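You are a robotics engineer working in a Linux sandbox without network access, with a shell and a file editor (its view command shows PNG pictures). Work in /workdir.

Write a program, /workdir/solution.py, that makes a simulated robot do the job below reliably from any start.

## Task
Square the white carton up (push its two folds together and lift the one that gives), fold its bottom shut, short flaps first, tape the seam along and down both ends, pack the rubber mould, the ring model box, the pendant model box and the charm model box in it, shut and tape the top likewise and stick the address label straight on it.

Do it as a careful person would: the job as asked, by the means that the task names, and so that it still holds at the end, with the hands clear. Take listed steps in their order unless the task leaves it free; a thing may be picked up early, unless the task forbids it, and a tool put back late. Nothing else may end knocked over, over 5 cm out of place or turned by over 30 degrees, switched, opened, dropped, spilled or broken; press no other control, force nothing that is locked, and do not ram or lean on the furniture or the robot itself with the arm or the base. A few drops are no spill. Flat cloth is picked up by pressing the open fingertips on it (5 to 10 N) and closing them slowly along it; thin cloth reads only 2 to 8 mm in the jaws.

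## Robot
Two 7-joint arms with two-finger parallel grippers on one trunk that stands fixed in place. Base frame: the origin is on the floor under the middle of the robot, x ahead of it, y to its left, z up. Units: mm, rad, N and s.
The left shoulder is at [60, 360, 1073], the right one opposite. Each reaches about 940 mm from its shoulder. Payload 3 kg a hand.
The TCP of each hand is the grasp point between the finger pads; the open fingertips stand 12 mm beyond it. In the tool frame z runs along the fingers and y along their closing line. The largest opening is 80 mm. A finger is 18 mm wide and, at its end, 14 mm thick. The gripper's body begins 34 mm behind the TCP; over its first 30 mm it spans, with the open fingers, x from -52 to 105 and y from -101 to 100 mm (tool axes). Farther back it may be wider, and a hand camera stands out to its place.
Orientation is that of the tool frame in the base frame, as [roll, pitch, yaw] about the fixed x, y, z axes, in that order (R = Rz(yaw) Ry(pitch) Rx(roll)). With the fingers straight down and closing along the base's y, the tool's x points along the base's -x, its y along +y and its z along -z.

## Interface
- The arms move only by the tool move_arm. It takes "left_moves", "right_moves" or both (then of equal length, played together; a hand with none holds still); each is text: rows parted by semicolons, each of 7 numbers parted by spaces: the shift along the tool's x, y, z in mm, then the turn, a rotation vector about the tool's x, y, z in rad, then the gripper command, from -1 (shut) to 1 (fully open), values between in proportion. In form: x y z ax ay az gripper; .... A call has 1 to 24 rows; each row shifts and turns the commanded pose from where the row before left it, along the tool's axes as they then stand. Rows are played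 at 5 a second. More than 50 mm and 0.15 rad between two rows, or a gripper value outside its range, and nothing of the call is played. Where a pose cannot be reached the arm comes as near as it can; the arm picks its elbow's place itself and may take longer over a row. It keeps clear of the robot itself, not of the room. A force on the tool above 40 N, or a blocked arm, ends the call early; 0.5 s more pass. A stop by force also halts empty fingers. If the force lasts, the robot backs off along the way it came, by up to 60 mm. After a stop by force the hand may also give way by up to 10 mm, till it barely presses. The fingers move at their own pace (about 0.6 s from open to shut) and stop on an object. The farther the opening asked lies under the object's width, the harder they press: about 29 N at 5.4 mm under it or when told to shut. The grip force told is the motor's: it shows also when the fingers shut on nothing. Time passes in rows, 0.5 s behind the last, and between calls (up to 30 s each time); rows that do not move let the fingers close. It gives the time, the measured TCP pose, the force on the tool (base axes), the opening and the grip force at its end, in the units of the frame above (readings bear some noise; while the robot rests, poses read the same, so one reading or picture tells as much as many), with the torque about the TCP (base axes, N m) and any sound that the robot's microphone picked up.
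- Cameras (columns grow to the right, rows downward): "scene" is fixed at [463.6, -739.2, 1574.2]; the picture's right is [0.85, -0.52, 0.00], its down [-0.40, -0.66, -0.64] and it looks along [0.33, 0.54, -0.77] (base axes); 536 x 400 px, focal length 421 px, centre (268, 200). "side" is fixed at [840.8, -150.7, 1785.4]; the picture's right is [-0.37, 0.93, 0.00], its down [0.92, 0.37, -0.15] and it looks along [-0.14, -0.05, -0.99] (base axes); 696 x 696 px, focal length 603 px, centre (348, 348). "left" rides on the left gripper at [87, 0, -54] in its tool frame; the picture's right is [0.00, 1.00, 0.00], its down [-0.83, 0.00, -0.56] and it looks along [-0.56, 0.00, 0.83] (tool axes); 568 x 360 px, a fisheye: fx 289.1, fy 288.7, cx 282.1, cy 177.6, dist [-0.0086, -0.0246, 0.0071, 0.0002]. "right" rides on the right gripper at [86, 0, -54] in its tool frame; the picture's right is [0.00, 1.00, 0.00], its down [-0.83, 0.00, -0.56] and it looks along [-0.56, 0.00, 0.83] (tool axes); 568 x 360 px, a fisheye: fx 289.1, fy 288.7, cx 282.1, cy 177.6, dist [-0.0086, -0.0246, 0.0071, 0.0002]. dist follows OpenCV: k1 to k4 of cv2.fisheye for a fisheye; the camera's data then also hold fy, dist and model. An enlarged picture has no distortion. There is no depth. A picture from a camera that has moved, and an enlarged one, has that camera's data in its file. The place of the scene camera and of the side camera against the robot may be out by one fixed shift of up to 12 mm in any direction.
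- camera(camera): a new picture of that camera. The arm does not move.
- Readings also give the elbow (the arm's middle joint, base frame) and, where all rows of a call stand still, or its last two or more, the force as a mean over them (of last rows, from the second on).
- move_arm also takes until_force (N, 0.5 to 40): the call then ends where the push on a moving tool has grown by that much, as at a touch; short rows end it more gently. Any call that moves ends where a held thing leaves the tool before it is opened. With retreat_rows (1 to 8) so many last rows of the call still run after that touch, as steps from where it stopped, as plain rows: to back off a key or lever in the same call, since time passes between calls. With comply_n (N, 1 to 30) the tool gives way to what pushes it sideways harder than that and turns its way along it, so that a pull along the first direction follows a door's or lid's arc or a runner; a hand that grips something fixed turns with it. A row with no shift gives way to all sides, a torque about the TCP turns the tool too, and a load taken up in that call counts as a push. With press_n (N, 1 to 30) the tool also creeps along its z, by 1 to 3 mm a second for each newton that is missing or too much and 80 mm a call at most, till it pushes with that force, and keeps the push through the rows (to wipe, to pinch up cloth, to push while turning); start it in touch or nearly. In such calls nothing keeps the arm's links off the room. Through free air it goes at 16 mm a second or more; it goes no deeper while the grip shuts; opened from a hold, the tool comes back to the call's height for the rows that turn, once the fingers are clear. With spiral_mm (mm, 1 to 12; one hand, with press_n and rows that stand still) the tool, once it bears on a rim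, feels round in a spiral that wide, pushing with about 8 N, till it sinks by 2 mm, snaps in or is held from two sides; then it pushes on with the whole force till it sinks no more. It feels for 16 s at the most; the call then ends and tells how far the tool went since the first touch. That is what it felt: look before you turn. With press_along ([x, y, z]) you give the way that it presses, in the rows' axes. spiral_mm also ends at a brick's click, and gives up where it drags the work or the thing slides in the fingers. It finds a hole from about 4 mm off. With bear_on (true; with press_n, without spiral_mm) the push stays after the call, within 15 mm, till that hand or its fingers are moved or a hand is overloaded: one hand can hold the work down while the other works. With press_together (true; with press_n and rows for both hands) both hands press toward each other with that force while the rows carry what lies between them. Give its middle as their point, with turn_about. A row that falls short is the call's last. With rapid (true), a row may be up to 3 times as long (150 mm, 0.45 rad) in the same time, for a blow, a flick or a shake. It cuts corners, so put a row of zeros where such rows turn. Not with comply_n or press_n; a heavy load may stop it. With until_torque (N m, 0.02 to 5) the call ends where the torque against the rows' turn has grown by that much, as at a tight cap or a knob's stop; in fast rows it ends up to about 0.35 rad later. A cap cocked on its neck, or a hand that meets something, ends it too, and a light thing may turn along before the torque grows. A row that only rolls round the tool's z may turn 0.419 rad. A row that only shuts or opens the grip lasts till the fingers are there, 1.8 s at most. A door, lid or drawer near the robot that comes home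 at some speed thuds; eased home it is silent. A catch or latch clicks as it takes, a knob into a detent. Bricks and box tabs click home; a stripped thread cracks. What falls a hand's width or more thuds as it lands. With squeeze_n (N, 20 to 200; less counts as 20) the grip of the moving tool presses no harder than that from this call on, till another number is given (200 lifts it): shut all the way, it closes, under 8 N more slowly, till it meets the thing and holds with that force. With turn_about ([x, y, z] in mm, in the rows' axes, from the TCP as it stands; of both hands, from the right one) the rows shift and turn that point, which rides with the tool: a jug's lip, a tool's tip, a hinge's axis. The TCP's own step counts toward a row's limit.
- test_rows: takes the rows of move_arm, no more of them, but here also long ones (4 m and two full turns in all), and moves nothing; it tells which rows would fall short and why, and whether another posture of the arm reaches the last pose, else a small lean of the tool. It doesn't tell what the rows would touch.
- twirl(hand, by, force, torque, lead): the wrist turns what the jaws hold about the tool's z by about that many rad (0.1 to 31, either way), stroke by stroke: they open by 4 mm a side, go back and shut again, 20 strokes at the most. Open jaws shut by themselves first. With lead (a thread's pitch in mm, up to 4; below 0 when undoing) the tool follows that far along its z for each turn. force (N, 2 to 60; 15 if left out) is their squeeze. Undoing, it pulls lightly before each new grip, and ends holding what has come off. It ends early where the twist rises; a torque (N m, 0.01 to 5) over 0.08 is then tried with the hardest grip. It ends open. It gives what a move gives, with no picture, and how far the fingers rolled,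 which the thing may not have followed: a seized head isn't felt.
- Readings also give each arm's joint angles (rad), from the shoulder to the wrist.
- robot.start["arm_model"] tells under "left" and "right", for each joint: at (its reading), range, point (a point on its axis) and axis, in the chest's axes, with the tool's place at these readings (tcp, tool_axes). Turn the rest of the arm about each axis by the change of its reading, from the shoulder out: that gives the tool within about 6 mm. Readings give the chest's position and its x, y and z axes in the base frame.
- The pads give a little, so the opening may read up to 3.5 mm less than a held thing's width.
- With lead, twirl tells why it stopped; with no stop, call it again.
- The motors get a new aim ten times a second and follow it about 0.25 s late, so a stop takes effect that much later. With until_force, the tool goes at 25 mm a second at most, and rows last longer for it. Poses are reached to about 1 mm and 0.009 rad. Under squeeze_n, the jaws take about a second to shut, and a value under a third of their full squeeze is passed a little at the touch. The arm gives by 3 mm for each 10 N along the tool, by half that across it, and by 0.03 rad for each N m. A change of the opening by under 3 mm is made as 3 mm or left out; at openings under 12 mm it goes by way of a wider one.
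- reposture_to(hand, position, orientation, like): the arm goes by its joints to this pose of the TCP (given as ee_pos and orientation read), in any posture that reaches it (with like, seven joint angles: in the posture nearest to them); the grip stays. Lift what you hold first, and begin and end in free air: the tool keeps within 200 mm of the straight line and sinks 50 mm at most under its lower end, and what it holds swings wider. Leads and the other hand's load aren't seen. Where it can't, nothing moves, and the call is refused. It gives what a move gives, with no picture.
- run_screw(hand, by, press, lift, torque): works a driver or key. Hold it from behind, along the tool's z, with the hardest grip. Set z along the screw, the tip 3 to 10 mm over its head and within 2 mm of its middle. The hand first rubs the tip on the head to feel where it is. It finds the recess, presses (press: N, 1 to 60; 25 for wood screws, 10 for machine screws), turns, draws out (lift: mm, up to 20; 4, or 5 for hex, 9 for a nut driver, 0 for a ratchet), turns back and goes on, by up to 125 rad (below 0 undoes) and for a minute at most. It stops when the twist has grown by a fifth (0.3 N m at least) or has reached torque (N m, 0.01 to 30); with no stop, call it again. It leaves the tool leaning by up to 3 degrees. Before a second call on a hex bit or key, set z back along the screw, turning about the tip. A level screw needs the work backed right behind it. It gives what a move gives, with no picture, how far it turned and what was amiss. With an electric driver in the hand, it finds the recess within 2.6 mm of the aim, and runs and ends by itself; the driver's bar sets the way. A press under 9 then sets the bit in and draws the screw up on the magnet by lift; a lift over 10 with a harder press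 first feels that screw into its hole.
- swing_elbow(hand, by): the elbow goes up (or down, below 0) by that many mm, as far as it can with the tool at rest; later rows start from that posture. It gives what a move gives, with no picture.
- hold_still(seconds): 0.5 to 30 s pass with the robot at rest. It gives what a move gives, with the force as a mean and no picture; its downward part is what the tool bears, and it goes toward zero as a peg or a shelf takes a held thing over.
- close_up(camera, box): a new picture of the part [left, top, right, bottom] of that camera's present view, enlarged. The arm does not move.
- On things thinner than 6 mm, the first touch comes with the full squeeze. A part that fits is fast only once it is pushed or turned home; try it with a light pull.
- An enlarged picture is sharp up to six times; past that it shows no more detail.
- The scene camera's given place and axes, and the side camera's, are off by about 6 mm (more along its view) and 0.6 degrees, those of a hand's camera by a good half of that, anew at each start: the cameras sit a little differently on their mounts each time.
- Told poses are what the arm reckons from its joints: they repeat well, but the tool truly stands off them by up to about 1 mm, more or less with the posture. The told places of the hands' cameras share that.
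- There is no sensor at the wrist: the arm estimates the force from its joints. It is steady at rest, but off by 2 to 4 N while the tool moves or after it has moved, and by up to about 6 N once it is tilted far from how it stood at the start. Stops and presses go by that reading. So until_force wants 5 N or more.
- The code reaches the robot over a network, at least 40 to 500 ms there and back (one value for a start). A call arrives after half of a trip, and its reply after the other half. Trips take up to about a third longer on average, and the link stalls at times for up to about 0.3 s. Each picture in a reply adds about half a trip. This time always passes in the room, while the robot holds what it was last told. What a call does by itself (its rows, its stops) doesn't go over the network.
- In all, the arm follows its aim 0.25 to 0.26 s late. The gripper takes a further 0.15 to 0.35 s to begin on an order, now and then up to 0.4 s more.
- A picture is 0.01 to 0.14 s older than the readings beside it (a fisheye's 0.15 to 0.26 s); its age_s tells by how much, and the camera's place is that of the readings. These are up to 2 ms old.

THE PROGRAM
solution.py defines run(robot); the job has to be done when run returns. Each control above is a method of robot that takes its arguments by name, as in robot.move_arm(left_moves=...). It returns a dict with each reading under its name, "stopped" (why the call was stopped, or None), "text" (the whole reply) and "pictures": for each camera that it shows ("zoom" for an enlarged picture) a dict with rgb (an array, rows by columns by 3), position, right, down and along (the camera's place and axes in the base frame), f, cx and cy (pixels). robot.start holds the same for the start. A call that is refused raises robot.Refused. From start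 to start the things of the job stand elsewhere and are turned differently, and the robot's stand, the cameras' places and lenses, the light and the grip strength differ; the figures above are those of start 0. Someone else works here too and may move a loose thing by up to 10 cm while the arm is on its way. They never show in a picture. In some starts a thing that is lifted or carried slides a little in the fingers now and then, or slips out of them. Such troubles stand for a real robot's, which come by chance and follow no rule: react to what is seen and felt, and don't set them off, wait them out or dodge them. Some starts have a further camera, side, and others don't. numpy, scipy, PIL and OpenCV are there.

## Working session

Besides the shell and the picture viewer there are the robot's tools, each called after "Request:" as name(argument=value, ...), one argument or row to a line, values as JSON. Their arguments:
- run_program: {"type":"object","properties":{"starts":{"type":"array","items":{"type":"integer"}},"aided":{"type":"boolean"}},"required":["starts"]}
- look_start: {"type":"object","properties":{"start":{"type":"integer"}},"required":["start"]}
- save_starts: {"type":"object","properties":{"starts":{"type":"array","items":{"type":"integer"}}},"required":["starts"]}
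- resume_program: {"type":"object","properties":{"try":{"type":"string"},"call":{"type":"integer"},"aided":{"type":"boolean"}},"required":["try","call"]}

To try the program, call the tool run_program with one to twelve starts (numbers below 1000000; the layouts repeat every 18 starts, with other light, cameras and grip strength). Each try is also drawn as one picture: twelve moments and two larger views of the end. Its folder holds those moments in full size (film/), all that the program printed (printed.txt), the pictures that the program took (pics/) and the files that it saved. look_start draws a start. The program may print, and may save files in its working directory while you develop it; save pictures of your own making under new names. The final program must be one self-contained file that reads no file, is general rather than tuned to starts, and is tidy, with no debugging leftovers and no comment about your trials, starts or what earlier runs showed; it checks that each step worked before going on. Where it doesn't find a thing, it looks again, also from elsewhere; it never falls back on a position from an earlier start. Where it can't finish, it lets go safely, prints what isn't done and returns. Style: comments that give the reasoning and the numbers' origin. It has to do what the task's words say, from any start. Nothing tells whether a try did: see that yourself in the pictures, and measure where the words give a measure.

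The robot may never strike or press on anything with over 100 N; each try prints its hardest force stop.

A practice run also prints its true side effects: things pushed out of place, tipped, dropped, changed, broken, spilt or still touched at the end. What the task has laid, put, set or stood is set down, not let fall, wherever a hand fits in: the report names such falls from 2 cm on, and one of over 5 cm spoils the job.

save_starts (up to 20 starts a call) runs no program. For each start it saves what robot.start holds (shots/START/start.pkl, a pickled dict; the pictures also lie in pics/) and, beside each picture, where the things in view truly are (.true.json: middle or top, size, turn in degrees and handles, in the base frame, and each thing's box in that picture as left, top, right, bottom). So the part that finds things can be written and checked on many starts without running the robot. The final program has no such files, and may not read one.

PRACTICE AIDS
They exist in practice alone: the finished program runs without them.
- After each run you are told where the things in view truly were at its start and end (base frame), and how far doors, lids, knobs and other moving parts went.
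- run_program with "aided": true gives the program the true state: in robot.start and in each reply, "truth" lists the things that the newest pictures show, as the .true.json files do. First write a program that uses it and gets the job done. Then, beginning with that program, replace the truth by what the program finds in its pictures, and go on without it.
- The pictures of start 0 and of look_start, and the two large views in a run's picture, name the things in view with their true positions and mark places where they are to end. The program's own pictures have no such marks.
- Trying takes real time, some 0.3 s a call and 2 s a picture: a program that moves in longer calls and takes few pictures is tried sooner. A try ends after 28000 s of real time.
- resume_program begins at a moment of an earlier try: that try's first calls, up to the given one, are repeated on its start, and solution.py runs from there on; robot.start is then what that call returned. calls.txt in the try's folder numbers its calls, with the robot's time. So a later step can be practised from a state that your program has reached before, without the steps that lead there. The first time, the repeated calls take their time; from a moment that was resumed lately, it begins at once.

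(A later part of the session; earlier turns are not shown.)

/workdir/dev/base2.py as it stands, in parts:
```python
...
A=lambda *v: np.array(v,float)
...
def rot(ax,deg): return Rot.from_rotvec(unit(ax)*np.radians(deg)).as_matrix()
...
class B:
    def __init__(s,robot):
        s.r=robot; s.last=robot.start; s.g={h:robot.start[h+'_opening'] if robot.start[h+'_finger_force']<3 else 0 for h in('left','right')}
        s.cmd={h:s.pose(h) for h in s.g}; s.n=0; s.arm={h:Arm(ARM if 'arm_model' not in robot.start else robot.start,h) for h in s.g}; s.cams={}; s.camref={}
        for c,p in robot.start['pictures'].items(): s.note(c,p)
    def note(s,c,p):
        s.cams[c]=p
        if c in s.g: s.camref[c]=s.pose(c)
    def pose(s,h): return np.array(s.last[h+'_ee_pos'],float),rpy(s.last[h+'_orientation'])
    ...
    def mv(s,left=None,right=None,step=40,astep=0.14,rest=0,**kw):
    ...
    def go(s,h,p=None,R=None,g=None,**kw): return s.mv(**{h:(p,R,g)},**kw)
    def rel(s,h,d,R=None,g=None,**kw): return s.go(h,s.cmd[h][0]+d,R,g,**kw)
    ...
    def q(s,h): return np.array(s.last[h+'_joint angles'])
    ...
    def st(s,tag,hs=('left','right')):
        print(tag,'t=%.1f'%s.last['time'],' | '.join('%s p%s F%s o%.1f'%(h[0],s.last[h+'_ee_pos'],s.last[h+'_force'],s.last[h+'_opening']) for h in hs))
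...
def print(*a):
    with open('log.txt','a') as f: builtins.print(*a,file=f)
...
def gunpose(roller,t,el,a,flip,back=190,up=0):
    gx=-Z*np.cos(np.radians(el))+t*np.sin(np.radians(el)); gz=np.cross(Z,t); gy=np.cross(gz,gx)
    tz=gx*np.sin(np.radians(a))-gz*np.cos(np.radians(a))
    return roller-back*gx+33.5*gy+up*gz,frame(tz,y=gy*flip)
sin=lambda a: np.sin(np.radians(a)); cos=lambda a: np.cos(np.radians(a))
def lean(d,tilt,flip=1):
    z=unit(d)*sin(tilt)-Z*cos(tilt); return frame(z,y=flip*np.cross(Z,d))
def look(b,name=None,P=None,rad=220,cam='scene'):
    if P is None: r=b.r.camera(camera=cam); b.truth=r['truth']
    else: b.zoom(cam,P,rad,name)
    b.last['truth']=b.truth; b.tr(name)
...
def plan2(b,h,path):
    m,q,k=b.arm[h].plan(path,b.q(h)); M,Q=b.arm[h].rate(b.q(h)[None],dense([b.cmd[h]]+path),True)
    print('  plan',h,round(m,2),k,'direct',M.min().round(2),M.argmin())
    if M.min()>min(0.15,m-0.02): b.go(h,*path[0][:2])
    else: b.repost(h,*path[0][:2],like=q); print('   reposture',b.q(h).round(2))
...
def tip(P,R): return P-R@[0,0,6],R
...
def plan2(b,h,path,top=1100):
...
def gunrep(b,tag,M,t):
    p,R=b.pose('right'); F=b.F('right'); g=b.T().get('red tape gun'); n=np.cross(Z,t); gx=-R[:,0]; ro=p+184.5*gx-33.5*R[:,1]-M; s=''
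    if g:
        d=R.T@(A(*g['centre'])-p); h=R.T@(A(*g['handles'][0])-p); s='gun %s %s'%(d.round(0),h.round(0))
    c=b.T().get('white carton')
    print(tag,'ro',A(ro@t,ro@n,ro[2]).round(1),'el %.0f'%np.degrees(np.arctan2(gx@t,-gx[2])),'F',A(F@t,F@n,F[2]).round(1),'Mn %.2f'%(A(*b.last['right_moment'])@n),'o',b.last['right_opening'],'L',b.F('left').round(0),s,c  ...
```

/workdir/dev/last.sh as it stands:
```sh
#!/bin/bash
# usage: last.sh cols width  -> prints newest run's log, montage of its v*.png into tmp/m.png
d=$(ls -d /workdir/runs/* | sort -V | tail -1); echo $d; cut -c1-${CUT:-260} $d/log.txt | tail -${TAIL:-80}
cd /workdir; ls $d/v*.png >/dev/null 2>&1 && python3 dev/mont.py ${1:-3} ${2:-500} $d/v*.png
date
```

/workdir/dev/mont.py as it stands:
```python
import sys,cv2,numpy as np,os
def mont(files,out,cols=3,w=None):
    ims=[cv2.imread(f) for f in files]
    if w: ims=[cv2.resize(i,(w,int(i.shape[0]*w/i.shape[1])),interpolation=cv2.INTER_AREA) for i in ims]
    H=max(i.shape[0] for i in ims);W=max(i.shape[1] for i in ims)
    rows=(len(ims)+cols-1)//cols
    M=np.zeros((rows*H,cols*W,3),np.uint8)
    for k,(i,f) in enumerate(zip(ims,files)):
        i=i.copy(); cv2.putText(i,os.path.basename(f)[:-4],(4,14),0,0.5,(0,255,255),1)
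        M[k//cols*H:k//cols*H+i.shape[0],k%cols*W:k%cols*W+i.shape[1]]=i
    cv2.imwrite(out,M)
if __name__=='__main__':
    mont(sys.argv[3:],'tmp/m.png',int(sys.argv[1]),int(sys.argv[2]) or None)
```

Request:
resume_program(
  try="035_start13",
  call=162,
  aided=true,
)

```text
start 13: the program ran to its end; ended at 318 s after 27 calls; force stops 0; side effects: pc gun is still touched; picture: runs/036_start13/film.png
truly, at the start (base frame, mm): white carton middle [541.0, -111.0, 742.0], turned -96.0 degrees; rubber mould middle [510.0, 80.0, 750.0], turned 19.0 degrees; white carton inside top [500.0, -107.0, 818.0], turned -96.0 degrees; ring model box middle [417.0, 76.0, 758.0], turned 2.0 degrees; pendant model box middle [506.0, 281.0, 755.0], turned 59.0 degrees; charm model box middle [623.0, 258.0, 755.0], turned -105.0 degrees; address label middle [719.0, 113.0, 815.0], turned -61.0 degrees; white carton left wall middle [544.0, -81.0, 748.0], turned to 2.0 degrees (shut 90.0, open 0.0); white carton back wall middle [526.0, -261.0, 751.0], turned to 178.0 degrees (shut 90.0, open 0.0); white carton front top flap middle [627.0, -120.0, 742.0], turned to 0.0 degrees (shut 90.0, open 0.0); white carton left top flap middle [626.0, -90.0, 748.0], turned to 0.0 degrees (shut 90.0, open 0.0); white carton back top flap middle [612.0, -269.0, 751.0], turned to 0.0 degrees (shut 90.0, open 0.0); white carton front bottom flap middle [456.0, -103.0, 742.0], turned to 0.0 degrees (shut 90.0, open 0.0); white carton left bottom flap middle [462.0, -73.0, 748.0], turned to 0.0 degrees (shut 90.0, open 0.0); white carton back bottom flap middle [440.0, -252.0, 751.0], turned to 0.0 degrees (shut 90.0, open 0.0); white carton right wall middle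 [523.0, -291.0, 744.0], turned to 2.0 degrees (shut 90.0, open 0.0)
truly, at the end (base frame, mm): white carton middle [513.0, -208.0, 864.0], turned -20.0 degrees; rubber mould middle [510.0, 80.0, 750.0], turned 19.0 degrees; white carton inside top [539.0, -136.0, 906.0], turned -20.0 degrees; ring model box middle [417.0, 76.0, 758.0], turned 2.0 degrees; pendant model box middle [506.0, 281.0, 755.0], turned 59.0 degrees; charm model box middle [623.0, 258.0, 755.0], turned -105.0 degrees; address label middle [719.0, 113.0, 815.0], turned -61.0 degrees; red tape gun middle [436.0, -101.0, 1075.0], turned -20.0 degrees; white carton left bottom flap middle [476.0, -115.0, 908.0], turned to 90.0 degrees (shut 90.0, open 0.0); white carton front bottom flap middle [526.0, -172.0, 912.0], turned to 90.3 degrees (shut 90.0, open 0.0); white carton left wall middle [440.0, -101.0, 864.0], turned to 88.3 degrees (shut 90.0, open 0.0); white carton back bottom flap middle [556.0, -101.0, 912.0], turned to 90.3 degrees (shut 90.0, open 0.0); white carton back wall middle [569.0, -65.0, 864.0], turned to 91.7 degrees (shut 90.0, open 0.0); white carton right bottom flap middle [606.0, -159.0, 908.0], turned to 90.0 degrees (shut 90.0, open 0.0); white carton back top flap middle [568.0, -65.0, 778.0], turned to 0.6 degrees (shut 90.0, open 0.0); label feeder middle [741.0, 125.0, 777.0], turned -61.0 degrees
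truly, parts that move: white carton left wall turns from 90 (shut) to 0 (open) degrees: 2 at the start, 2 to 88.8 on the way, 88.3 at the end; white carton back wall turns from 90 (shut) to 0 (open) degrees: 178 at the start, 91.2 to 178 on the way, 91.7 at the end; white carton front top flap turns from 90 (shut) to 0 (open) degrees: 0 at the start, 0 to 1 on the way, 1 at the end; white carton left top flap turns from 90 (shut) to 0 (open) degrees: 0 at the start, -0.9 to 0 on the way, -0.9 at the end; white carton back top flap turns from 90 (shut) to 0 (open) degrees: 0 at the start, -0.3 to 0.7 on the way, 0.6 at the end; white carton front bottom flap turns from 90 (shut) to 0 (open) degrees: 0 at the start, 0 to 90.3 on the way, 90.3 at the end; white carton left bottom flap turns from 90 (shut) to 0 (open) degrees: 0 at the start, 0 to 90 on the way, 90 at the end; white carton back bottom flap turns from 90 (shut) to 0 (open) degrees: 0 at the start, 0 to 90.3 on the way, 90.3 at the end
```

```bash
cd /workdir; CUT=200 dev/last.sh 4 500
```

```text
/workdir/runs/036_start13
  T None white carton [512.0, -210.0, 864.0] y-20.0 t90 Kbf=90 Kw=91.2 fbf=90 ftf=1 lbf=90 ltf=-1 lw=88.8 rbf=90
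   ! right hand out of reach, approached as far as the arm can : row 7 (row 7: the arm is stretched; short by 5.0 mm and 0.052 rad)
-128 ro [-465.2  207.1  224.2] el -79 F [ 0.1  0.4 -3.8] Mn -0.28 o 22.0 L [ 1.  2. 11.] gun [-43.  18.   0.] [51. -0. -0.] ([513.0, -210.0, 864.0], -20.0, 90) 
   ! right hand out of reach, approached as far as the arm can : row 2 (row 2: the arm is stretched; short by 5.0 mm and 0.052 rad)
-125 ro [-459.6  210.3  213.4] el -77 F [-0.2 -0.5 -4. ] Mn -0.35 o 22.0 L [ 2.  1. 10.] gun [-43.  17.  -1.] [51.  0. -0.] ([513.0, -210.0, 864.0], -20.0, 90) 
   ! right hand out of reach, approached as far as the arm can : row 3 (row 3: the arm is stretched; short by 5.0 mm and 0.052 rad)
-123 ro [-451.8  213.5  198. ] el -74 F [-0.   0.9 -4.6] Mn -0.38 o 22.0 L [ 2.  1. 11.] gun [-43.  18.   0.] [50. -0.  0.] ([513.0, -210.0, 864.0], -20.0, 90) 
   ! right hand out of reach, approached as far as the arm can : row 2 (row 2: the arm is stretched; short by 5.0 mm and 0.052 rad)
-121 ro [-444.9  214.9  187.1] el -72 F [ 0.3  0.1 -4.6] Mn -0.35 o 22.0 L [ 2.  2. 11.] gun [-42.  17.   0.] [51.  0.  1.] ([513.0, -210.0, 864.0], -20.0, 90) 
   ! right hand out of reach, approached as far as the arm can : row 1 (row 1: the arm is stretched; short by 3.0 mm and 0.035 rad)
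-119 ro [-442.3  214.7  183.6] el -71 F [ 1.   0.2 -4.1] Mn -0.31 o 22.0 L [ 3.  1. 10.] gun [-43.  17.   0.] [50.  0. -0.] ([513.0, -210.0, 864.0], -20.0, 90) 
   ! right hand out of reach, approached as far as the arm can : row 3 (row 3: the arm is stretched; short by 5.0 mm and 0.052 rad)
-117 ro [-432.5  218.3  164.3] el -67 F [ 0.6  0.5 -4.7] Mn -0.31 o 22.0 L [ 2.  2. 10.] gun [-43.  17.  -0.] [51. -0.  0.] ([513.0, -210.0, 864.0], -20.0, 90) 
   ! right hand out of reach, approached as far as the arm can : row 3 (row 3: the arm is stretched; short by 5.0 mm and 0.052 rad)
-30 ro [-418.4  218.7  143.5] el -62 F [ 0.   0.8 -5.4] Mn -0.40 o 22.0 L [ 2.  2. 10.] gun [-42.  17.  -0.] [51.  0. -1.] ([513.0, -210.0, 864.0], -20.0, 90) 
   ! heard : rip
-5 ro [-121.8    0.4   -9.1] el 39 F [-6.1  2.5 -4.8] Mn 0.41 o 22.0 L [-1.  4. 12.] gun [-43.  17.  -1.] [51.  0. -0.] ([513.0, -209.0, 864.0], -20.0, 90) 
-118 ro [-118.3   -1.     4.7] el 38 F [-1.5  2.  -4.8] Mn -0.11 o 22.0 L [ 0.  4. 12.] gun [-43.  18.  -1.] [50.  0. -1.] ([513.0, -209.0, 864.0], -20.0, 90) 
-114 ro [-114.5   -1.3   10.9] el 35 F [-0.1  1.5 -5. ] Mn -0.20 o 22.0 L [ 0.  4. 12.] gun [-43.  17.  -1.] [51.  0. -1.] ([513.0, -209.0, 864.0], -20.0, 90) 
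-108 ro [-108.9   -1.4   11.6] el 30 F [ 0.5  0.8 -5.6] Mn -0.22 o 22.0 L [ 1.  4. 12.] gun [-42.  17.  -1.] [51. -0. -1.] ([513.0, -209.0, 864.0], -20.0, 90) 
-100 ro [-98.8  -1.5  11.7] el 25 F [-0.   1.5 -2.3] Mn -0.54 o 22.0 L [ 1.  3. 12.] gun [-43.  17.  -1.] [51.  1. -1.] ([513.0, -209.0, 864.0], -20.0, 90) 
   ! heard : rip
-90 ro [-87.4  -2.1  11. ] el 21 F [-0.8  2.1 -0.3] Mn -0.71 o 22.0 L [ 1.  4. 11.] gun [-43.  18.  -0.] [51. -0. -1.] ([513.0, -209.0, 864.0], -20.0, 90) 
   ! heard : rip
-70 ro [-66.8  -1.6  10.9] el 21 F [-1.3  2.8  2.1] Mn -0.73 o 22.0 L [ 1.  3. 11.] gun [-43.  17.  -1.] [51.  0. -0.] ([513.0, -209.0, 864.0], -20.0, 90) 
   ! heard : rip
-50 ro [-46.7  -2.2  10.9] el 21 F [-0.4  2.5  1.8] Mn -0.73 o 22.0 L [ 1.  4. 11.] gun [-42.  18.  -1.] [51.  0. -1.] ([513.0, -209.0, 864.0], -20.0, 90) 
  T top white carton [513.0, -209.0, 864.0] y-20.0 t90 Kbf=90 Kw=91.6 fbf=90 ftf=1 lbf=90 ltf=-1 lw=88.4 rbf=90
   OFF left [ 0.1  1.2 -3.4] 0.005
  T left up white carton [513.0, -209.0, 864.0] y-20.0 t90 Kbf=90 Kw=91.6 fbf=90 lbf=90 ltf=-1 lw=88.4 rbf=90 rw=88.4
-50 ro [-46.5  -2.4  10.9] el 21 F [-0.2  2.5  1.5] Mn -0.85 o 22.0 L [2. 1. 2.] gun [-42.  17.  -1.] [51.  1. -1.] ([513.0, -209.0, 864.0], -20.0, 90) 
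   ! heard : rip
-20 ro [-18.   -2.   10.6] el 11 F [-1.1  1.1  3. ] Mn -0.67 o 22.0 L [2. 1. 1.] gun [-42.  17.  -1.] [51.  0. -0.] ([513.0, -209.0, 864.0], -20.0, 90) 
  T  white carton [513.0, -209.0, 864.0] y-20.0 t90 Kbf=90 Ktf=0 Kw=91.6 fbf=90 lbf=90 lw=88.4 rbf=90 rw=88.4
   ! heard : rip, rip
20 ro [20.2 -2.5 10. ] el 0 F [-2.1  1.8  2.8] Mn -0.32 o 22.0 L [3. 0. 2.] gun [-42.  17.  -1.] [52.  1. -1.] ([513.0, -209.0, 864.0], -20.0, 90) 
  T  white carton [513.0, -209.0, 864.0] y-20.0 t90 Kbf=90 Ktf=0 Kw=91.6 fbf=90 lbf=90 lw=88.4 rbf=90 rw=88.4
   ! heard : rip, rip
   OFF right [1.9 2.  1.2] 0.012
60 ro [57.6 -2.3 10.3] el -15 F [-1.   1.8  3. ] Mn -0.06 o 22.0 L [-0.  0.  0.] gun [-42.  17.  -1.] [52.  0. -1.] ([513.0, -208.0, 864.0], -20.0, 90) 
  T  white carton [513.0, -208.0, 864.0] y-20.0 t90 Kbf=90 Ktf=1 Kw=91.7 fbf=90 lbf=90 lw=88.3 rbf=90 rw=88.3
   ! heard : rip
95 ro [93.7 -0.5 10.1] el -26 F [-1.9  0.6  4.5] Mn 0.36 o 22.0 L [ 1. -0.  2.] gun [-42.  18.  -1.] [52.  1. -1.] ([513.0, -208.0, 864.0], -20.0, 90) 
  T  white carton [513.0, -208.0, 864.0] y-20.0 t90 Kbf=90 Ktf=1 Kw=91.7 fbf=90 lbf=90 lw=88.3 rbf=90
  T top white carton [513.0, -208.0, 864.0] y-20.0 t90 Kbf=90 Ktf=1 Kw=91.7 fbf=90 lbf=90 lw=88.3 rbf=90
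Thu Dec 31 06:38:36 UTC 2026
```

View /workdir/tmp/m.png

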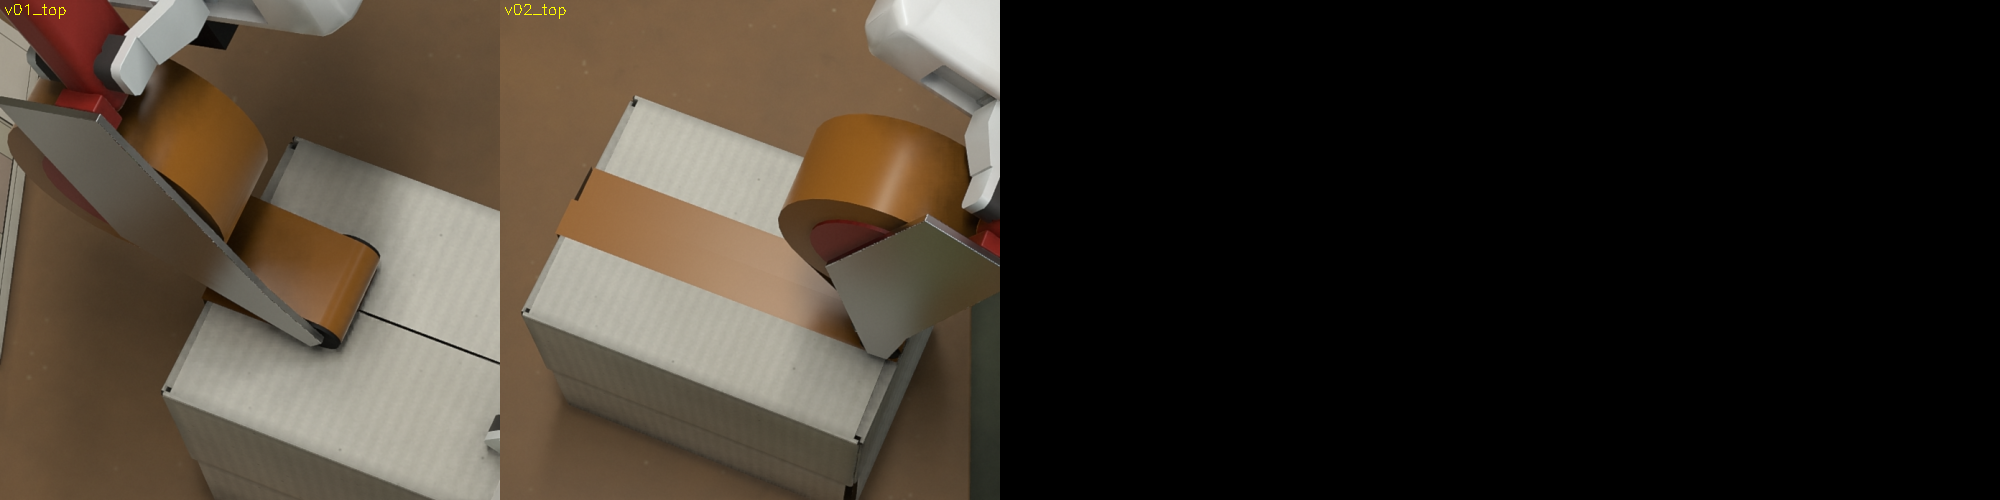

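```bash
cd /workdir; tail -1 runs/036*/calls.txt; python3 - <<'E'
s=open('dev/base2.py').read()
s=s.replace("s.r=robot; s.last=robot.start; s.g={h:robot.start[h+'_opening'] if robot.start[h+'_finger_force']<3 else 0 for h in('left','right')}","s.r=robot; s.last=robot.hold_still(seconds=0.5); s.g={h:s.last[h+'_opening'] if s.last[h+'_finger_force']<15 else 0 for h in('left','right')}")
s=s.replace("for c,p in robot.start['pictures'].items(): s.note(c,p)","for c,p in robot.start['pictures'].items():\n            if c!='zoom' and (s.last['time']<3 or c not in s.g): s.note(c,p)")
open('dev/base2.py','w').write(s)
E
cat > dev/e1.py <<'E'
def run(robot):
    b=B(robot); look(b,cam='side')
    t=rot(Z,160)@X; M=A(539,-137.5,914); gp=lambda s,z,el: gunpose(M+t*s+Z*z,t,el,0,1,184.5); n=np.cross(Z,t)
    R=lean(n,45,1); P=M-55*n-40*t
    plan2(b,'left',[tip(P+60*Z,R),tip(P,R)]); b.go('left',*tip(P+20*Z,R),70); b.go('left',*tip(P+5*Z,R),step=4); b.st('hold')
    for s,z,el in((108,14,-35),(117,9,-42),(121,0,-50),(119,-10,-52),(116,-12,-52),(114,-25,-52),(114,-45,-52),(114,-65,-52),(114,-80,-52)):
        b.go('right',*gp(s,z,el),step=5); gunrep(b,s,M,t)
    def blade(el): return A(-11.5*sin(el)-25.5*cos(el),11.5*cos(el)-25.5*sin(el))
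    B0=A(105,-80+blade(-40)[1])
    for el in(-45,-40,-35,-30,-25,-20,-15,-10):
        b.go('right',*gp(*(B0-blade(max(el,-40))),el),step=5); gunrep(b,el,M,t)
    for k in(5,10,20,30):
        b.go('right',*gp(*(B0-blade(el)+A(k*0.3,-k)),el),step=5); gunrep(b,k,M,t)
    b.rel('right',30*t,step=10); gunrep(b,k,M,t)
    look(b,'end',M+100*t,130); look(b,'end',M+100*t,130,'side')
E
cat dev/base2.py dev/e1.py > solution.py
```

```text
189 318.3 s close_up
```

Request:
resume_program(
  try="036_start13",
  call=189,
  aided=true,
)

```text
start 13: the program crashed; ended at 327 s after 4 calls; force stops 0; side effects: pc gun is still touched; picture: runs/037_start13/film.png
truly, at the start (base frame, mm): white carton middle [541.0, -111.0, 742.0], turned -96.0 degrees; rubber mould middle [510.0, 80.0, 750.0], turned 19.0 degrees; white carton inside top [500.0, -107.0, 818.0], turned -96.0 degrees; ring model box middle [417.0, 76.0, 758.0], turned 2.0 degrees; pendant model box middle [506.0, 281.0, 755.0], turned 59.0 degrees; charm model box middle [623.0, 258.0, 755.0], turned -105.0 degrees; address label middle [719.0, 113.0, 815.0], turned -61.0 degrees; white carton left wall middle [544.0, -81.0, 748.0], turned to 2.0 degrees (shut 90.0, open 0.0); white carton back wall middle [526.0, -261.0, 751.0], turned to 178.0 degrees (shut 90.0, open 0.0); white carton front top flap middle [627.0, -120.0, 742.0], turned to 0.0 degrees (shut 90.0, open 0.0); white carton left top flap middle [626.0, -90.0, 748.0], turned to 0.0 degrees (shut 90.0, open 0.0); white carton back top flap middle [612.0, -269.0, 751.0], turned to 0.0 degrees (shut 90.0, open 0.0); white carton front bottom flap middle [456.0, -103.0, 742.0], turned to 0.0 degrees (shut 90.0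, open 0.0); white carton left bottom flap middle [462.0, -73.0, 748.0], turned to 0.0 degrees (shut 90.0, open 0.0); white carton back bottom flap middle [440.0, -252.0, 751.0], turned to 0.0 degrees (shut 90.0, open 0.0); white carton right wall middle [523.0, -291.0, 744.0], turned to 2.0 degrees (shut 90.0, open 0.0)
truly, at the end (base frame, mm): white carton middle [511.0, -208.0, 864.0], turned -21.0 degrees; rubber mould middle [510.0, 80.0, 750.0], turned 19.0 degrees; ring model box middle [417.0, 76.0, 758.0], turned 2.0 degrees; pendant model box middle [506.0, 281.0, 755.0], turned 59.0 degrees; charm model box middle [623.0, 258.0, 755.0], turned -105.0 degrees; address label middle [719.0, 113.0, 815.0], turned -61.0 degrees; red tape gun middle [758.0, 44.0, 1285.0], turned 113.0 degrees; white carton back bottom flap middle [558.0, -93.0, 935.0], turned to 52.3 degrees (shut 90.0, open 0.0); white carton left bottom flap middle [475.0, -113.0, 909.0], turned to 88.1 degrees (shut 90.0, open 0.0); white carton back wall middle [568.0, -65.0, 864.0], turned to 91.5 degrees (shut 90.0, open 0.0); white carton front bottom flap middle [522.0, -179.0, 936.0], turned to 52.0 degrees (shut 90.0, open 0.0); white carton left wall middle [440.0, -99.0, 864.0], turned to 88.5 degrees (shut 90.0, open 0.0); white carton right bottom flap middle [604.0, -160.0, 909.0], turned to 88.2 degrees (shut 90.0, open 0.0)
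truly, parts that move: white carton left wall turns from 90 (shut) to 0 (open) degrees: 2 at the start, 2 to 88.8 on the way, 88.5 at the end; white carton back wall turns from 90 (shut) to 0 (open) degrees: 178 at the start, 91.2 to 178 on the way, 91.5 at the end; white carton front top flap turns from 90 (shut) to 0 (open) degrees: 0 at the start, 0 to 0.8 on the way, 0.7 at the end; white carton left top flap turns from 90 (shut) to 0 (open) degrees: 0 at the start, -0.9 to 0 on the way, -0.9 at the end; white carton back top flap turns from 90 (shut) to 0 (open) degrees: 0 at the start, 0 to 0.5 on the way, 0.5 at the end; white carton front bottom flap turns from 90 (shut) to 0 (open) degrees: 0 at the start, 0 to 89.7 on the way, 52 at the end; white carton left bottom flap turns from 90 (shut) to 0 (open) degrees: 0 at the start, 0 to 89.7 on the way, 88.1 at the end; white carton back bottom flap turns from 90 (shut) to 0 (open) degrees: 0 at the start, 0 to 89.8 on the way, 52.3 at the end
Traceback (most recent call last):
  File "solution.py", line 258, in run
    plan2(b,'left',[tip(P+60*Z,R),tip(P,R)]); b.go('left',*tip(P+20*Z,R),70); b.go('left',*tip(P+5*Z,R),step=4); b.st('hold')
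    ~~~~~^^^^^^^^^^^^^^^^^^^^^^^^^^^^^^^^^^^
  File "solution.py", line 245, in plan2
    else: b.go(h,up(p,1200)); b.repost(h,up(p1,1200),R1,like=q); print('   reposture',b.q(h).round(2))
                              ~~~~~~~~^^^^^^^^^^^^^^^^^^^^^^^^^
  File "solution.py", line 123, in repost
    s.last=s.r.reposture_to(hand=h,position=[float(x) for x in p],orientation=Rot.from_matrix(R).as_euler('xyz').tolist(),**kw)
           ~~~~~~~~~~~~~~~~^^^^^^^^^^^^^^^^^^^^^^^^^^^^^^^^^^^^^^^^^^^^^^^^^^^^^^^^^^^^^^^^^^^^^^^^^^^^^^^^^^^^^^^^^^^^^^^^^^^^
Refused: it found no way there; nothing moved
```

```bash
cd /workdir; CUT=200 dev/last.sh 4 500
```

```text
/workdir/runs/037_start13
  T None white carton [511.0, -208.0, 864.0] y-21.0 t90 Kbf=52 Ktf=0 Kw=91.5 fbf=52 lbf=88 lw=88.5 rbf=88
  plan left 0.58 7 direct -1.0 11
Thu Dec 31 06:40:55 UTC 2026
```

View /workdir/tmp/m.png

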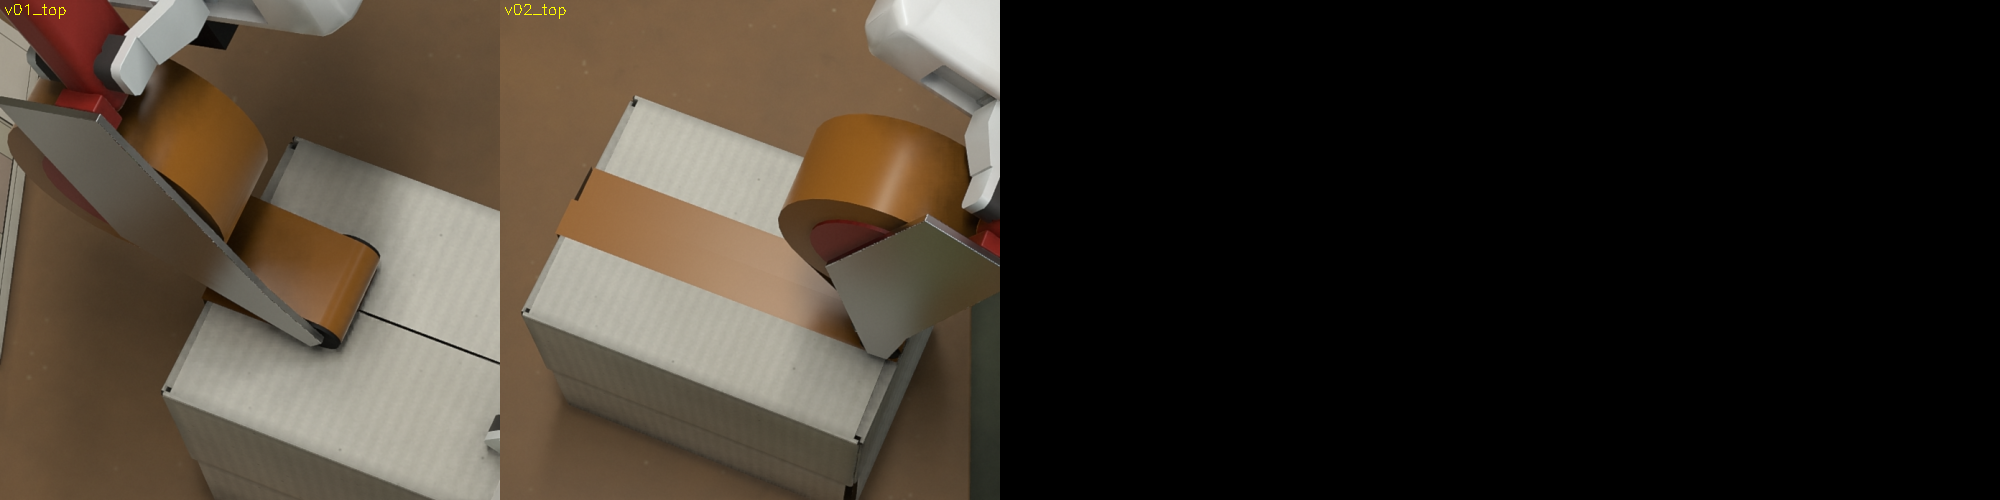

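```bash
cd /workdir
cat > dev/e1.py <<'E'
def run(robot):
    b=B(robot); look(b,cam='side')
    t=rot(Z,160)@X; M=A(539,-137.5,914); gp=lambda s,z,el: gunpose(M+t*s+Z*z,t,el,0,1,184.5); n=np.cross(Z,t)
    gunrep(b,'0',M,t); assert np.linalg.norm(b.pose('right')[0]-gp(-138,-55,40)[0])<20
    for s in(-128,-125,-123,-121,-119):
        b.go('right',*gp(s,-55,40),step=5,rest=2); gunrep(b,s,M,t)
    for z in(-30,-5):
        b.go('right',*gp(-119,z,40),step=5); gunrep(b,z,M,t)
    b.mv(right=[gp(*k) for k in ((-118,5,38),(-114,11,35),(-108,13,30),(-100,11,25),(-90,9,20),(-70,9,20),(-50,9,20))],step=5); gunrep(b,s,M,t)
    b.rel('left',30*Z,step=5); b.rel('left',60*Z+40*t); b.rel('left',-250*n)
    b.mv(right=[gp(*k) for k in ((-20,9,10),(20,9,0),(60,9,-15),(95,9,-25))],step=8); gunrep(b,s,M,t)
    R=lean(n,55,-1); P=M-55*n-40*t
    b.go('left',*tip(P+100*Z-150*n,R),70); b.go('left',*tip(P+20*Z,R),70); b.go('left',*tip(P+6*Z,R),step=4); b.st('hold'); look(b,cam='side')
    for s,z,el in((108,14,-35),(117,9,-42),(121,0,-50),(119,-10,-52),(116,-12,-52),(114,-25,-52),(114,-45,-52),(114,-65,-52),(114,-80,-52)):
        b.go('right',*gp(s,z,el),step=5); gunrep(b,s,M,t)
    def blade(el): return A(-11.5*sin(el)-25.5*cos(el),11.5*cos(el)-25.5*sin(el))
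    B0=A(105,-80+blade(-40)[1])
    for el in(-45,-40,-35,-30,-25,-20,-15,-10):
        b.go('right',*gp(*(B0-blade(max(el,-40))),el),step=5); gunrep(b,el,M,t)
    for k in(5,10,20,30):
        b.go('right',*gp(*(B0-blade(el)+A(k*0.3,-k)),el),step=5); gunrep(b,k,M,t)
    b.rel('right',30*t,step=10); gunrep(b,k,M,t)
    look(b,'end',M+100*t,130); look(b,'end',M+100*t,130,'side')
E
cat dev/base2.py dev/e1.py > solution.py
```

```text
(no output)
```

Request:
resume_program(
  try="035_start13",
  call=164,
  aided=true,
)

```text
start 13: the program crashed; ended at 274 s after 2 calls; force stops 0; side effects: pc carton back bottom is still touched; pc carton front bottom is still touched; pc gun is still touched; picture: runs/038_start13/film.png
truly, at the start (base frame, mm): white carton middle [541.0, -111.0, 742.0], turned -96.0 degrees; rubber mould middle [510.0, 80.0, 750.0], turned 19.0 degrees; white carton inside top [500.0, -107.0, 818.0], turned -96.0 degrees; ring model box middle [417.0, 76.0, 758.0], turned 2.0 degrees; pendant model box middle [506.0, 281.0, 755.0], turned 59.0 degrees; charm model box middle [623.0, 258.0, 755.0], turned -105.0 degrees; address label middle [719.0, 113.0, 815.0], turned -61.0 degrees; white carton left wall middle [544.0, -81.0, 748.0], turned to 2.0 degrees (shut 90.0, open 0.0); white carton back wall middle [526.0, -261.0, 751.0], turned to 178.0 degrees (shut 90.0, open 0.0); white carton front top flap middle [627.0, -120.0, 742.0], turned to 0.0 degrees (shut 90.0, open 0.0); white carton left top flap middle [626.0, -90.0, 748.0], turned to 0.0 degrees (shut 90.0, open 0.0); white carton back top flap middle [612.0, -269.0, 751.0], turned to 0.0 degrees (shut 90.0, open 0.0); white carton front bottom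 flap middle [456.0, -103.0, 742.0], turned to 0.0 degrees (shut 90.0, open 0.0); white carton left bottom flap middle [462.0, -73.0, 748.0], turned to 0.0 degrees (shut 90.0, open 0.0); white carton back bottom flap middle [440.0, -252.0, 751.0], turned to 0.0 degrees (shut 90.0, open 0.0); white carton right wall middle [523.0, -291.0, 744.0], turned to 2.0 degrees (shut 90.0, open 0.0)
truly, at the end (base frame, mm): white carton middle [512.0, -210.0, 864.0], turned -20.0 degrees; rubber mould middle [510.0, 80.0, 750.0], turned 19.0 degrees; white carton inside top [539.0, -138.0, 906.0], turned -20.0 degrees; ring model box middle [417.0, 76.0, 758.0], turned 2.0 degrees; pendant model box middle [506.0, 281.0, 755.0], turned 59.0 degrees; charm model box middle [623.0, 258.0, 755.0], turned -105.0 degrees; address label middle [719.0, 113.0, 815.0], turned -61.0 degrees; white carton left bottom flap middle [476.0, -115.0, 908.0], turned to 89.7 degrees (shut 90.0, open 0.0); red tape gun middle [809.0, -388.0, 1202.0], turned -19.0 degrees; white carton front bottom flap middle [526.0, -174.0, 912.0], turned to 89.5 degrees (shut 90.0, open 0.0); white carton back bottom flap middle [555.0, -103.0, 912.0], turned to 89.6 degrees (shut 90.0, open 0.0); white carton left wall middle [440.0, -101.0, 864.0], turned to 88.8 degrees (shut 90.0, open 0.0); white carton back wall middle [569.0, -67.0, 864.0], turned to 91.2 degrees (shut 90.0, open 0.0); white carton right bottom flap middle [605.0, -162.0, 908.0], turned to 89.7 degrees (shut 90.0, open 0.0); white carton left top flap middle [440.0, -101.0, 782.0], turned to -0.9 degrees (shut 90.0, open 0.0); white carton front top flap middle [513.0, -210.0, 778.0], turned to 0.8 degrees (shut 90.0, open 0.0)
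truly, parts that move: white carton left wall turns from 90 (shut) to 0 (open) degrees: 2 at the start, 2 to 88.8 on the way, 88.8 at the end; white carton back wall turns from 90 (shut) to 0 (open) degrees: 178 at the start, 91.2 to 178 on the way, 91.2 at the end; white carton front top flap turns from 90 (shut) to 0 (open) degrees: 0 at the start, 0 to 0.8 on the way, 0.8 at the end; white carton left top flap turns from 90 (shut) to 0 (open) degrees: 0 at the start, -0.9 to 0 on the way, -0.9 at the end; white carton back top flap turns from 90 (shut) to 0 (open) degrees: 0 at the start, 0 to 0 on the way, 0 at the end; white carton front bottom flap turns from 90 (shut) to 0 (open) degrees: 0 at the start, 0 to 89.5 on the way, 89.5 at the end; white carton left bottom flap turns from 90 (shut) to 0 (open) degrees: 0 at the start, 0 to 89.7 on the way, 89.7 at the end; white carton back bottom flap turns from 90 (shut) to 0 (open) degrees: 0 at the start, 0 to 89.6 on the way, 89.6 at the end
Traceback (most recent call last):
  File "solution.py", line 257, in run
    gunrep(b,'0',M,t); assert np.linalg.norm(b.pose('right')[0]-gp(-138,-55,40)[0])<20
                              ^^^^^^^^^^^^^^^^^^^^^^^^^^^^^^^^^^^^^^^^^^^^^^^^^^^^^^^^
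AssertionError
```

```bash
cd /workdir; CUT=150 dev/last.sh 4 500
```

```text
/workdir/runs/038_start13
  T None white carton [512.0, -210.0, 864.0] y-20.0 t90 Kbf=90 Kw=91.2 fbf=90 ftf=1 lbf=90 ltf=-1 lw=88.8 rbf=90
0 ro [-482.   192.6  285.8] el -90 F [ 0.4  0.6 -3.5] Mn -0.08 o 22.0 L [ 3.  0. 10.] gun [-42.  18.  -1.] [51. -0.  0.] ([512.0, -210.0, 864.0], -20.
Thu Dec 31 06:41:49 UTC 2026
```

```bash
cd /workdir; python3 - <<'E'
s=open('dev/e1.py').read()
s=s.replace("""    gunrep(b,'0',M,t); assert""","""    b.go('right',*gp(-150,150,30),step=25); print(b.q('right'),b.last['right_elbow'])
    for by in(-30,-30,20):
        b.last=robot.swing_elbow(hand='right',by=by); print(by,b.q('right'),b.last['right_elbow'],b.last['time'],(b.pose('right')[0]-b.cmd['right'][0]).round(1))
    b.mv(right=[gp(-150,50,40),gp(-138,-55,40)],step=20); print(b.q('right'))
    gunrep(b,'0',M,t); assert""")
s=s.replace("gunrep(b,s,M,t)\n    def blade","gunrep(b,s,M,t)\n    print(b.q('right'))\n    def blade")
open('dev/e1.py','w').write(s)
E
cat dev/base2.py dev/e1.py > solution.py
```

```text
(no output)
```

Request:
resume_program(
  try="035_start13",
  call=157,
  aided=true,
)

```text
start 13: the program ran to its end; ended at 351 s after 51 calls; force stops 0; side effects: pc carton back bottom is still touched; pc gun is still touched; picture: runs/039_start13/film.png
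truly, at the start (base frame, mm): white carton middle [541.0, -111.0, 742.0], turned -96.0 degrees; rubber mould middle [510.0, 80.0, 750.0], turned 19.0 degrees; white carton inside top [500.0, -107.0, 818.0], turned -96.0 degrees; ring model box middle [417.0, 76.0, 758.0], turned 2.0 degrees; pendant model box middle [506.0, 281.0, 755.0], turned 59.0 degrees; charm model box middle [623.0, 258.0, 755.0], turned -105.0 degrees; address label middle [719.0, 113.0, 815.0], turned -61.0 degrees; white carton left wall middle [544.0, -81.0, 748.0], turned to 2.0 degrees (shut 90.0, open 0.0); white carton back wall middle [526.0, -261.0, 751.0], turned to 178.0 degrees (shut 90.0, open 0.0); white carton front top flap middle [627.0, -120.0, 742.0], turned to 0.0 degrees (shut 90.0, open 0.0); white carton left top flap middle [626.0, -90.0, 748.0], turned to 0.0 degrees (shut 90.0, open 0.0); white carton back top flap middle [612.0, -269.0, 751.0], turned to 0.0 degrees (shut 90.0, open 0.0); white carton front bottom flap middle [456.0, -103.0, 742.0], turned to 0.0 degrees (shut 90.0, open 0.0); white carton left bottom flap middle [462.0, -73.0, 748.0], turned to 0.0 degrees (shut 90.0, open 0.0); white carton back bottom flap middle [440.0, -252.0, 751.0], turned to 0.0 degrees (shut 90.0, open 0.0); white carton right wall middle [523.0, -291.0, 744.0], turned to 2.0 degrees (shut 90.0, open 0.0)
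truly, at the end (base frame, mm): white carton middle [583.0, -242.0, 864.0], turned -11.0 degrees; rubber mould middle [510.0, 80.0, 750.0], turned 19.0 degrees; white carton inside top [598.0, -166.0, 906.0], turned -11.0 degrees; ring model box middle [417.0, 76.0, 758.0], turned 2.0 degrees; pendant model box middle [506.0, 281.0, 755.0], turned 59.0 degrees; charm model box middle [623.0, 258.0, 755.0], turned -105.0 degrees; address label middle [719.0, 113.0, 815.0], turned -61.0 degrees; white carton back bottom flap middle [609.0, -129.0, 912.0], turned to 90.0 degrees (shut 90.0, open 0.0); white carton back wall middle [616.0, -92.0, 864.0], turned to 91.3 degrees (shut 90.0, open 0.0); red tape gun middle [407.0, -90.0, 963.0], turned -20.0 degrees; white carton left bottom flap middle [532.0, -154.0, 908.0], turned to 89.7 degrees (shut 90.0, open 0.0); white carton right bottom flap middle [667.0, -179.0, 908.0], turned to 89.7 degrees (shut 90.0, open 0.0); white carton front bottom flap middle [591.0, -204.0, 912.0], turned to 90.0 degrees (shut 90.0, open 0.0); white carton left wall middle [495.0, -146.0, 864.0], turned to 88.7 degrees (shut 90.0, open 0.0); white carton right wall middle [705.0, -187.0, 864.0], turned to 88.7 degrees (shut 90.0, open 0.0); white carton left top flap middle [494.0, -146.0, 782.0], turned to -0.9 degrees (shut 90.0, open 0.0)
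truly, parts that move: white carton left wall turns from 90 (shut) to 0 (open) degrees: 2 at the start, 2 to 88.8 on the way, 88.7 at the end; white carton back wall turns from 90 (shut) to 0 (open) degrees: 178 at the start, 91.2 to 178 on the way, 91.3 at the end; white carton front top flap turns from 90 (shut) to 0 (open) degrees: 0 at the start, 0 to 0.8 on the way, 0.8 at the end; white carton left top flap turns from 90 (shut) to 0 (open) degrees: 0 at the start, -0.9 to 0 on the way, -0.9 at the end; white carton back top flap turns from 90 (shut) to 0 (open) degrees: 0 at the start, -0.3 to 0.3 on the way, 0.2 at the end; white carton front bottom flap turns from 90 (shut) to 0 (open) degrees: 0 at the start, 0 to 90 on the way, 90 at the end; white carton left bottom flap turns from 90 (shut) to 0 (open) degrees: 0 at the start, 0 to 89.7 on the way, 89.7 at the end; white carton back bottom flap turns from 90 (shut) to 0 (open) degrees: 0 at the start, 0 to 90 on the way, 90 at the end
```

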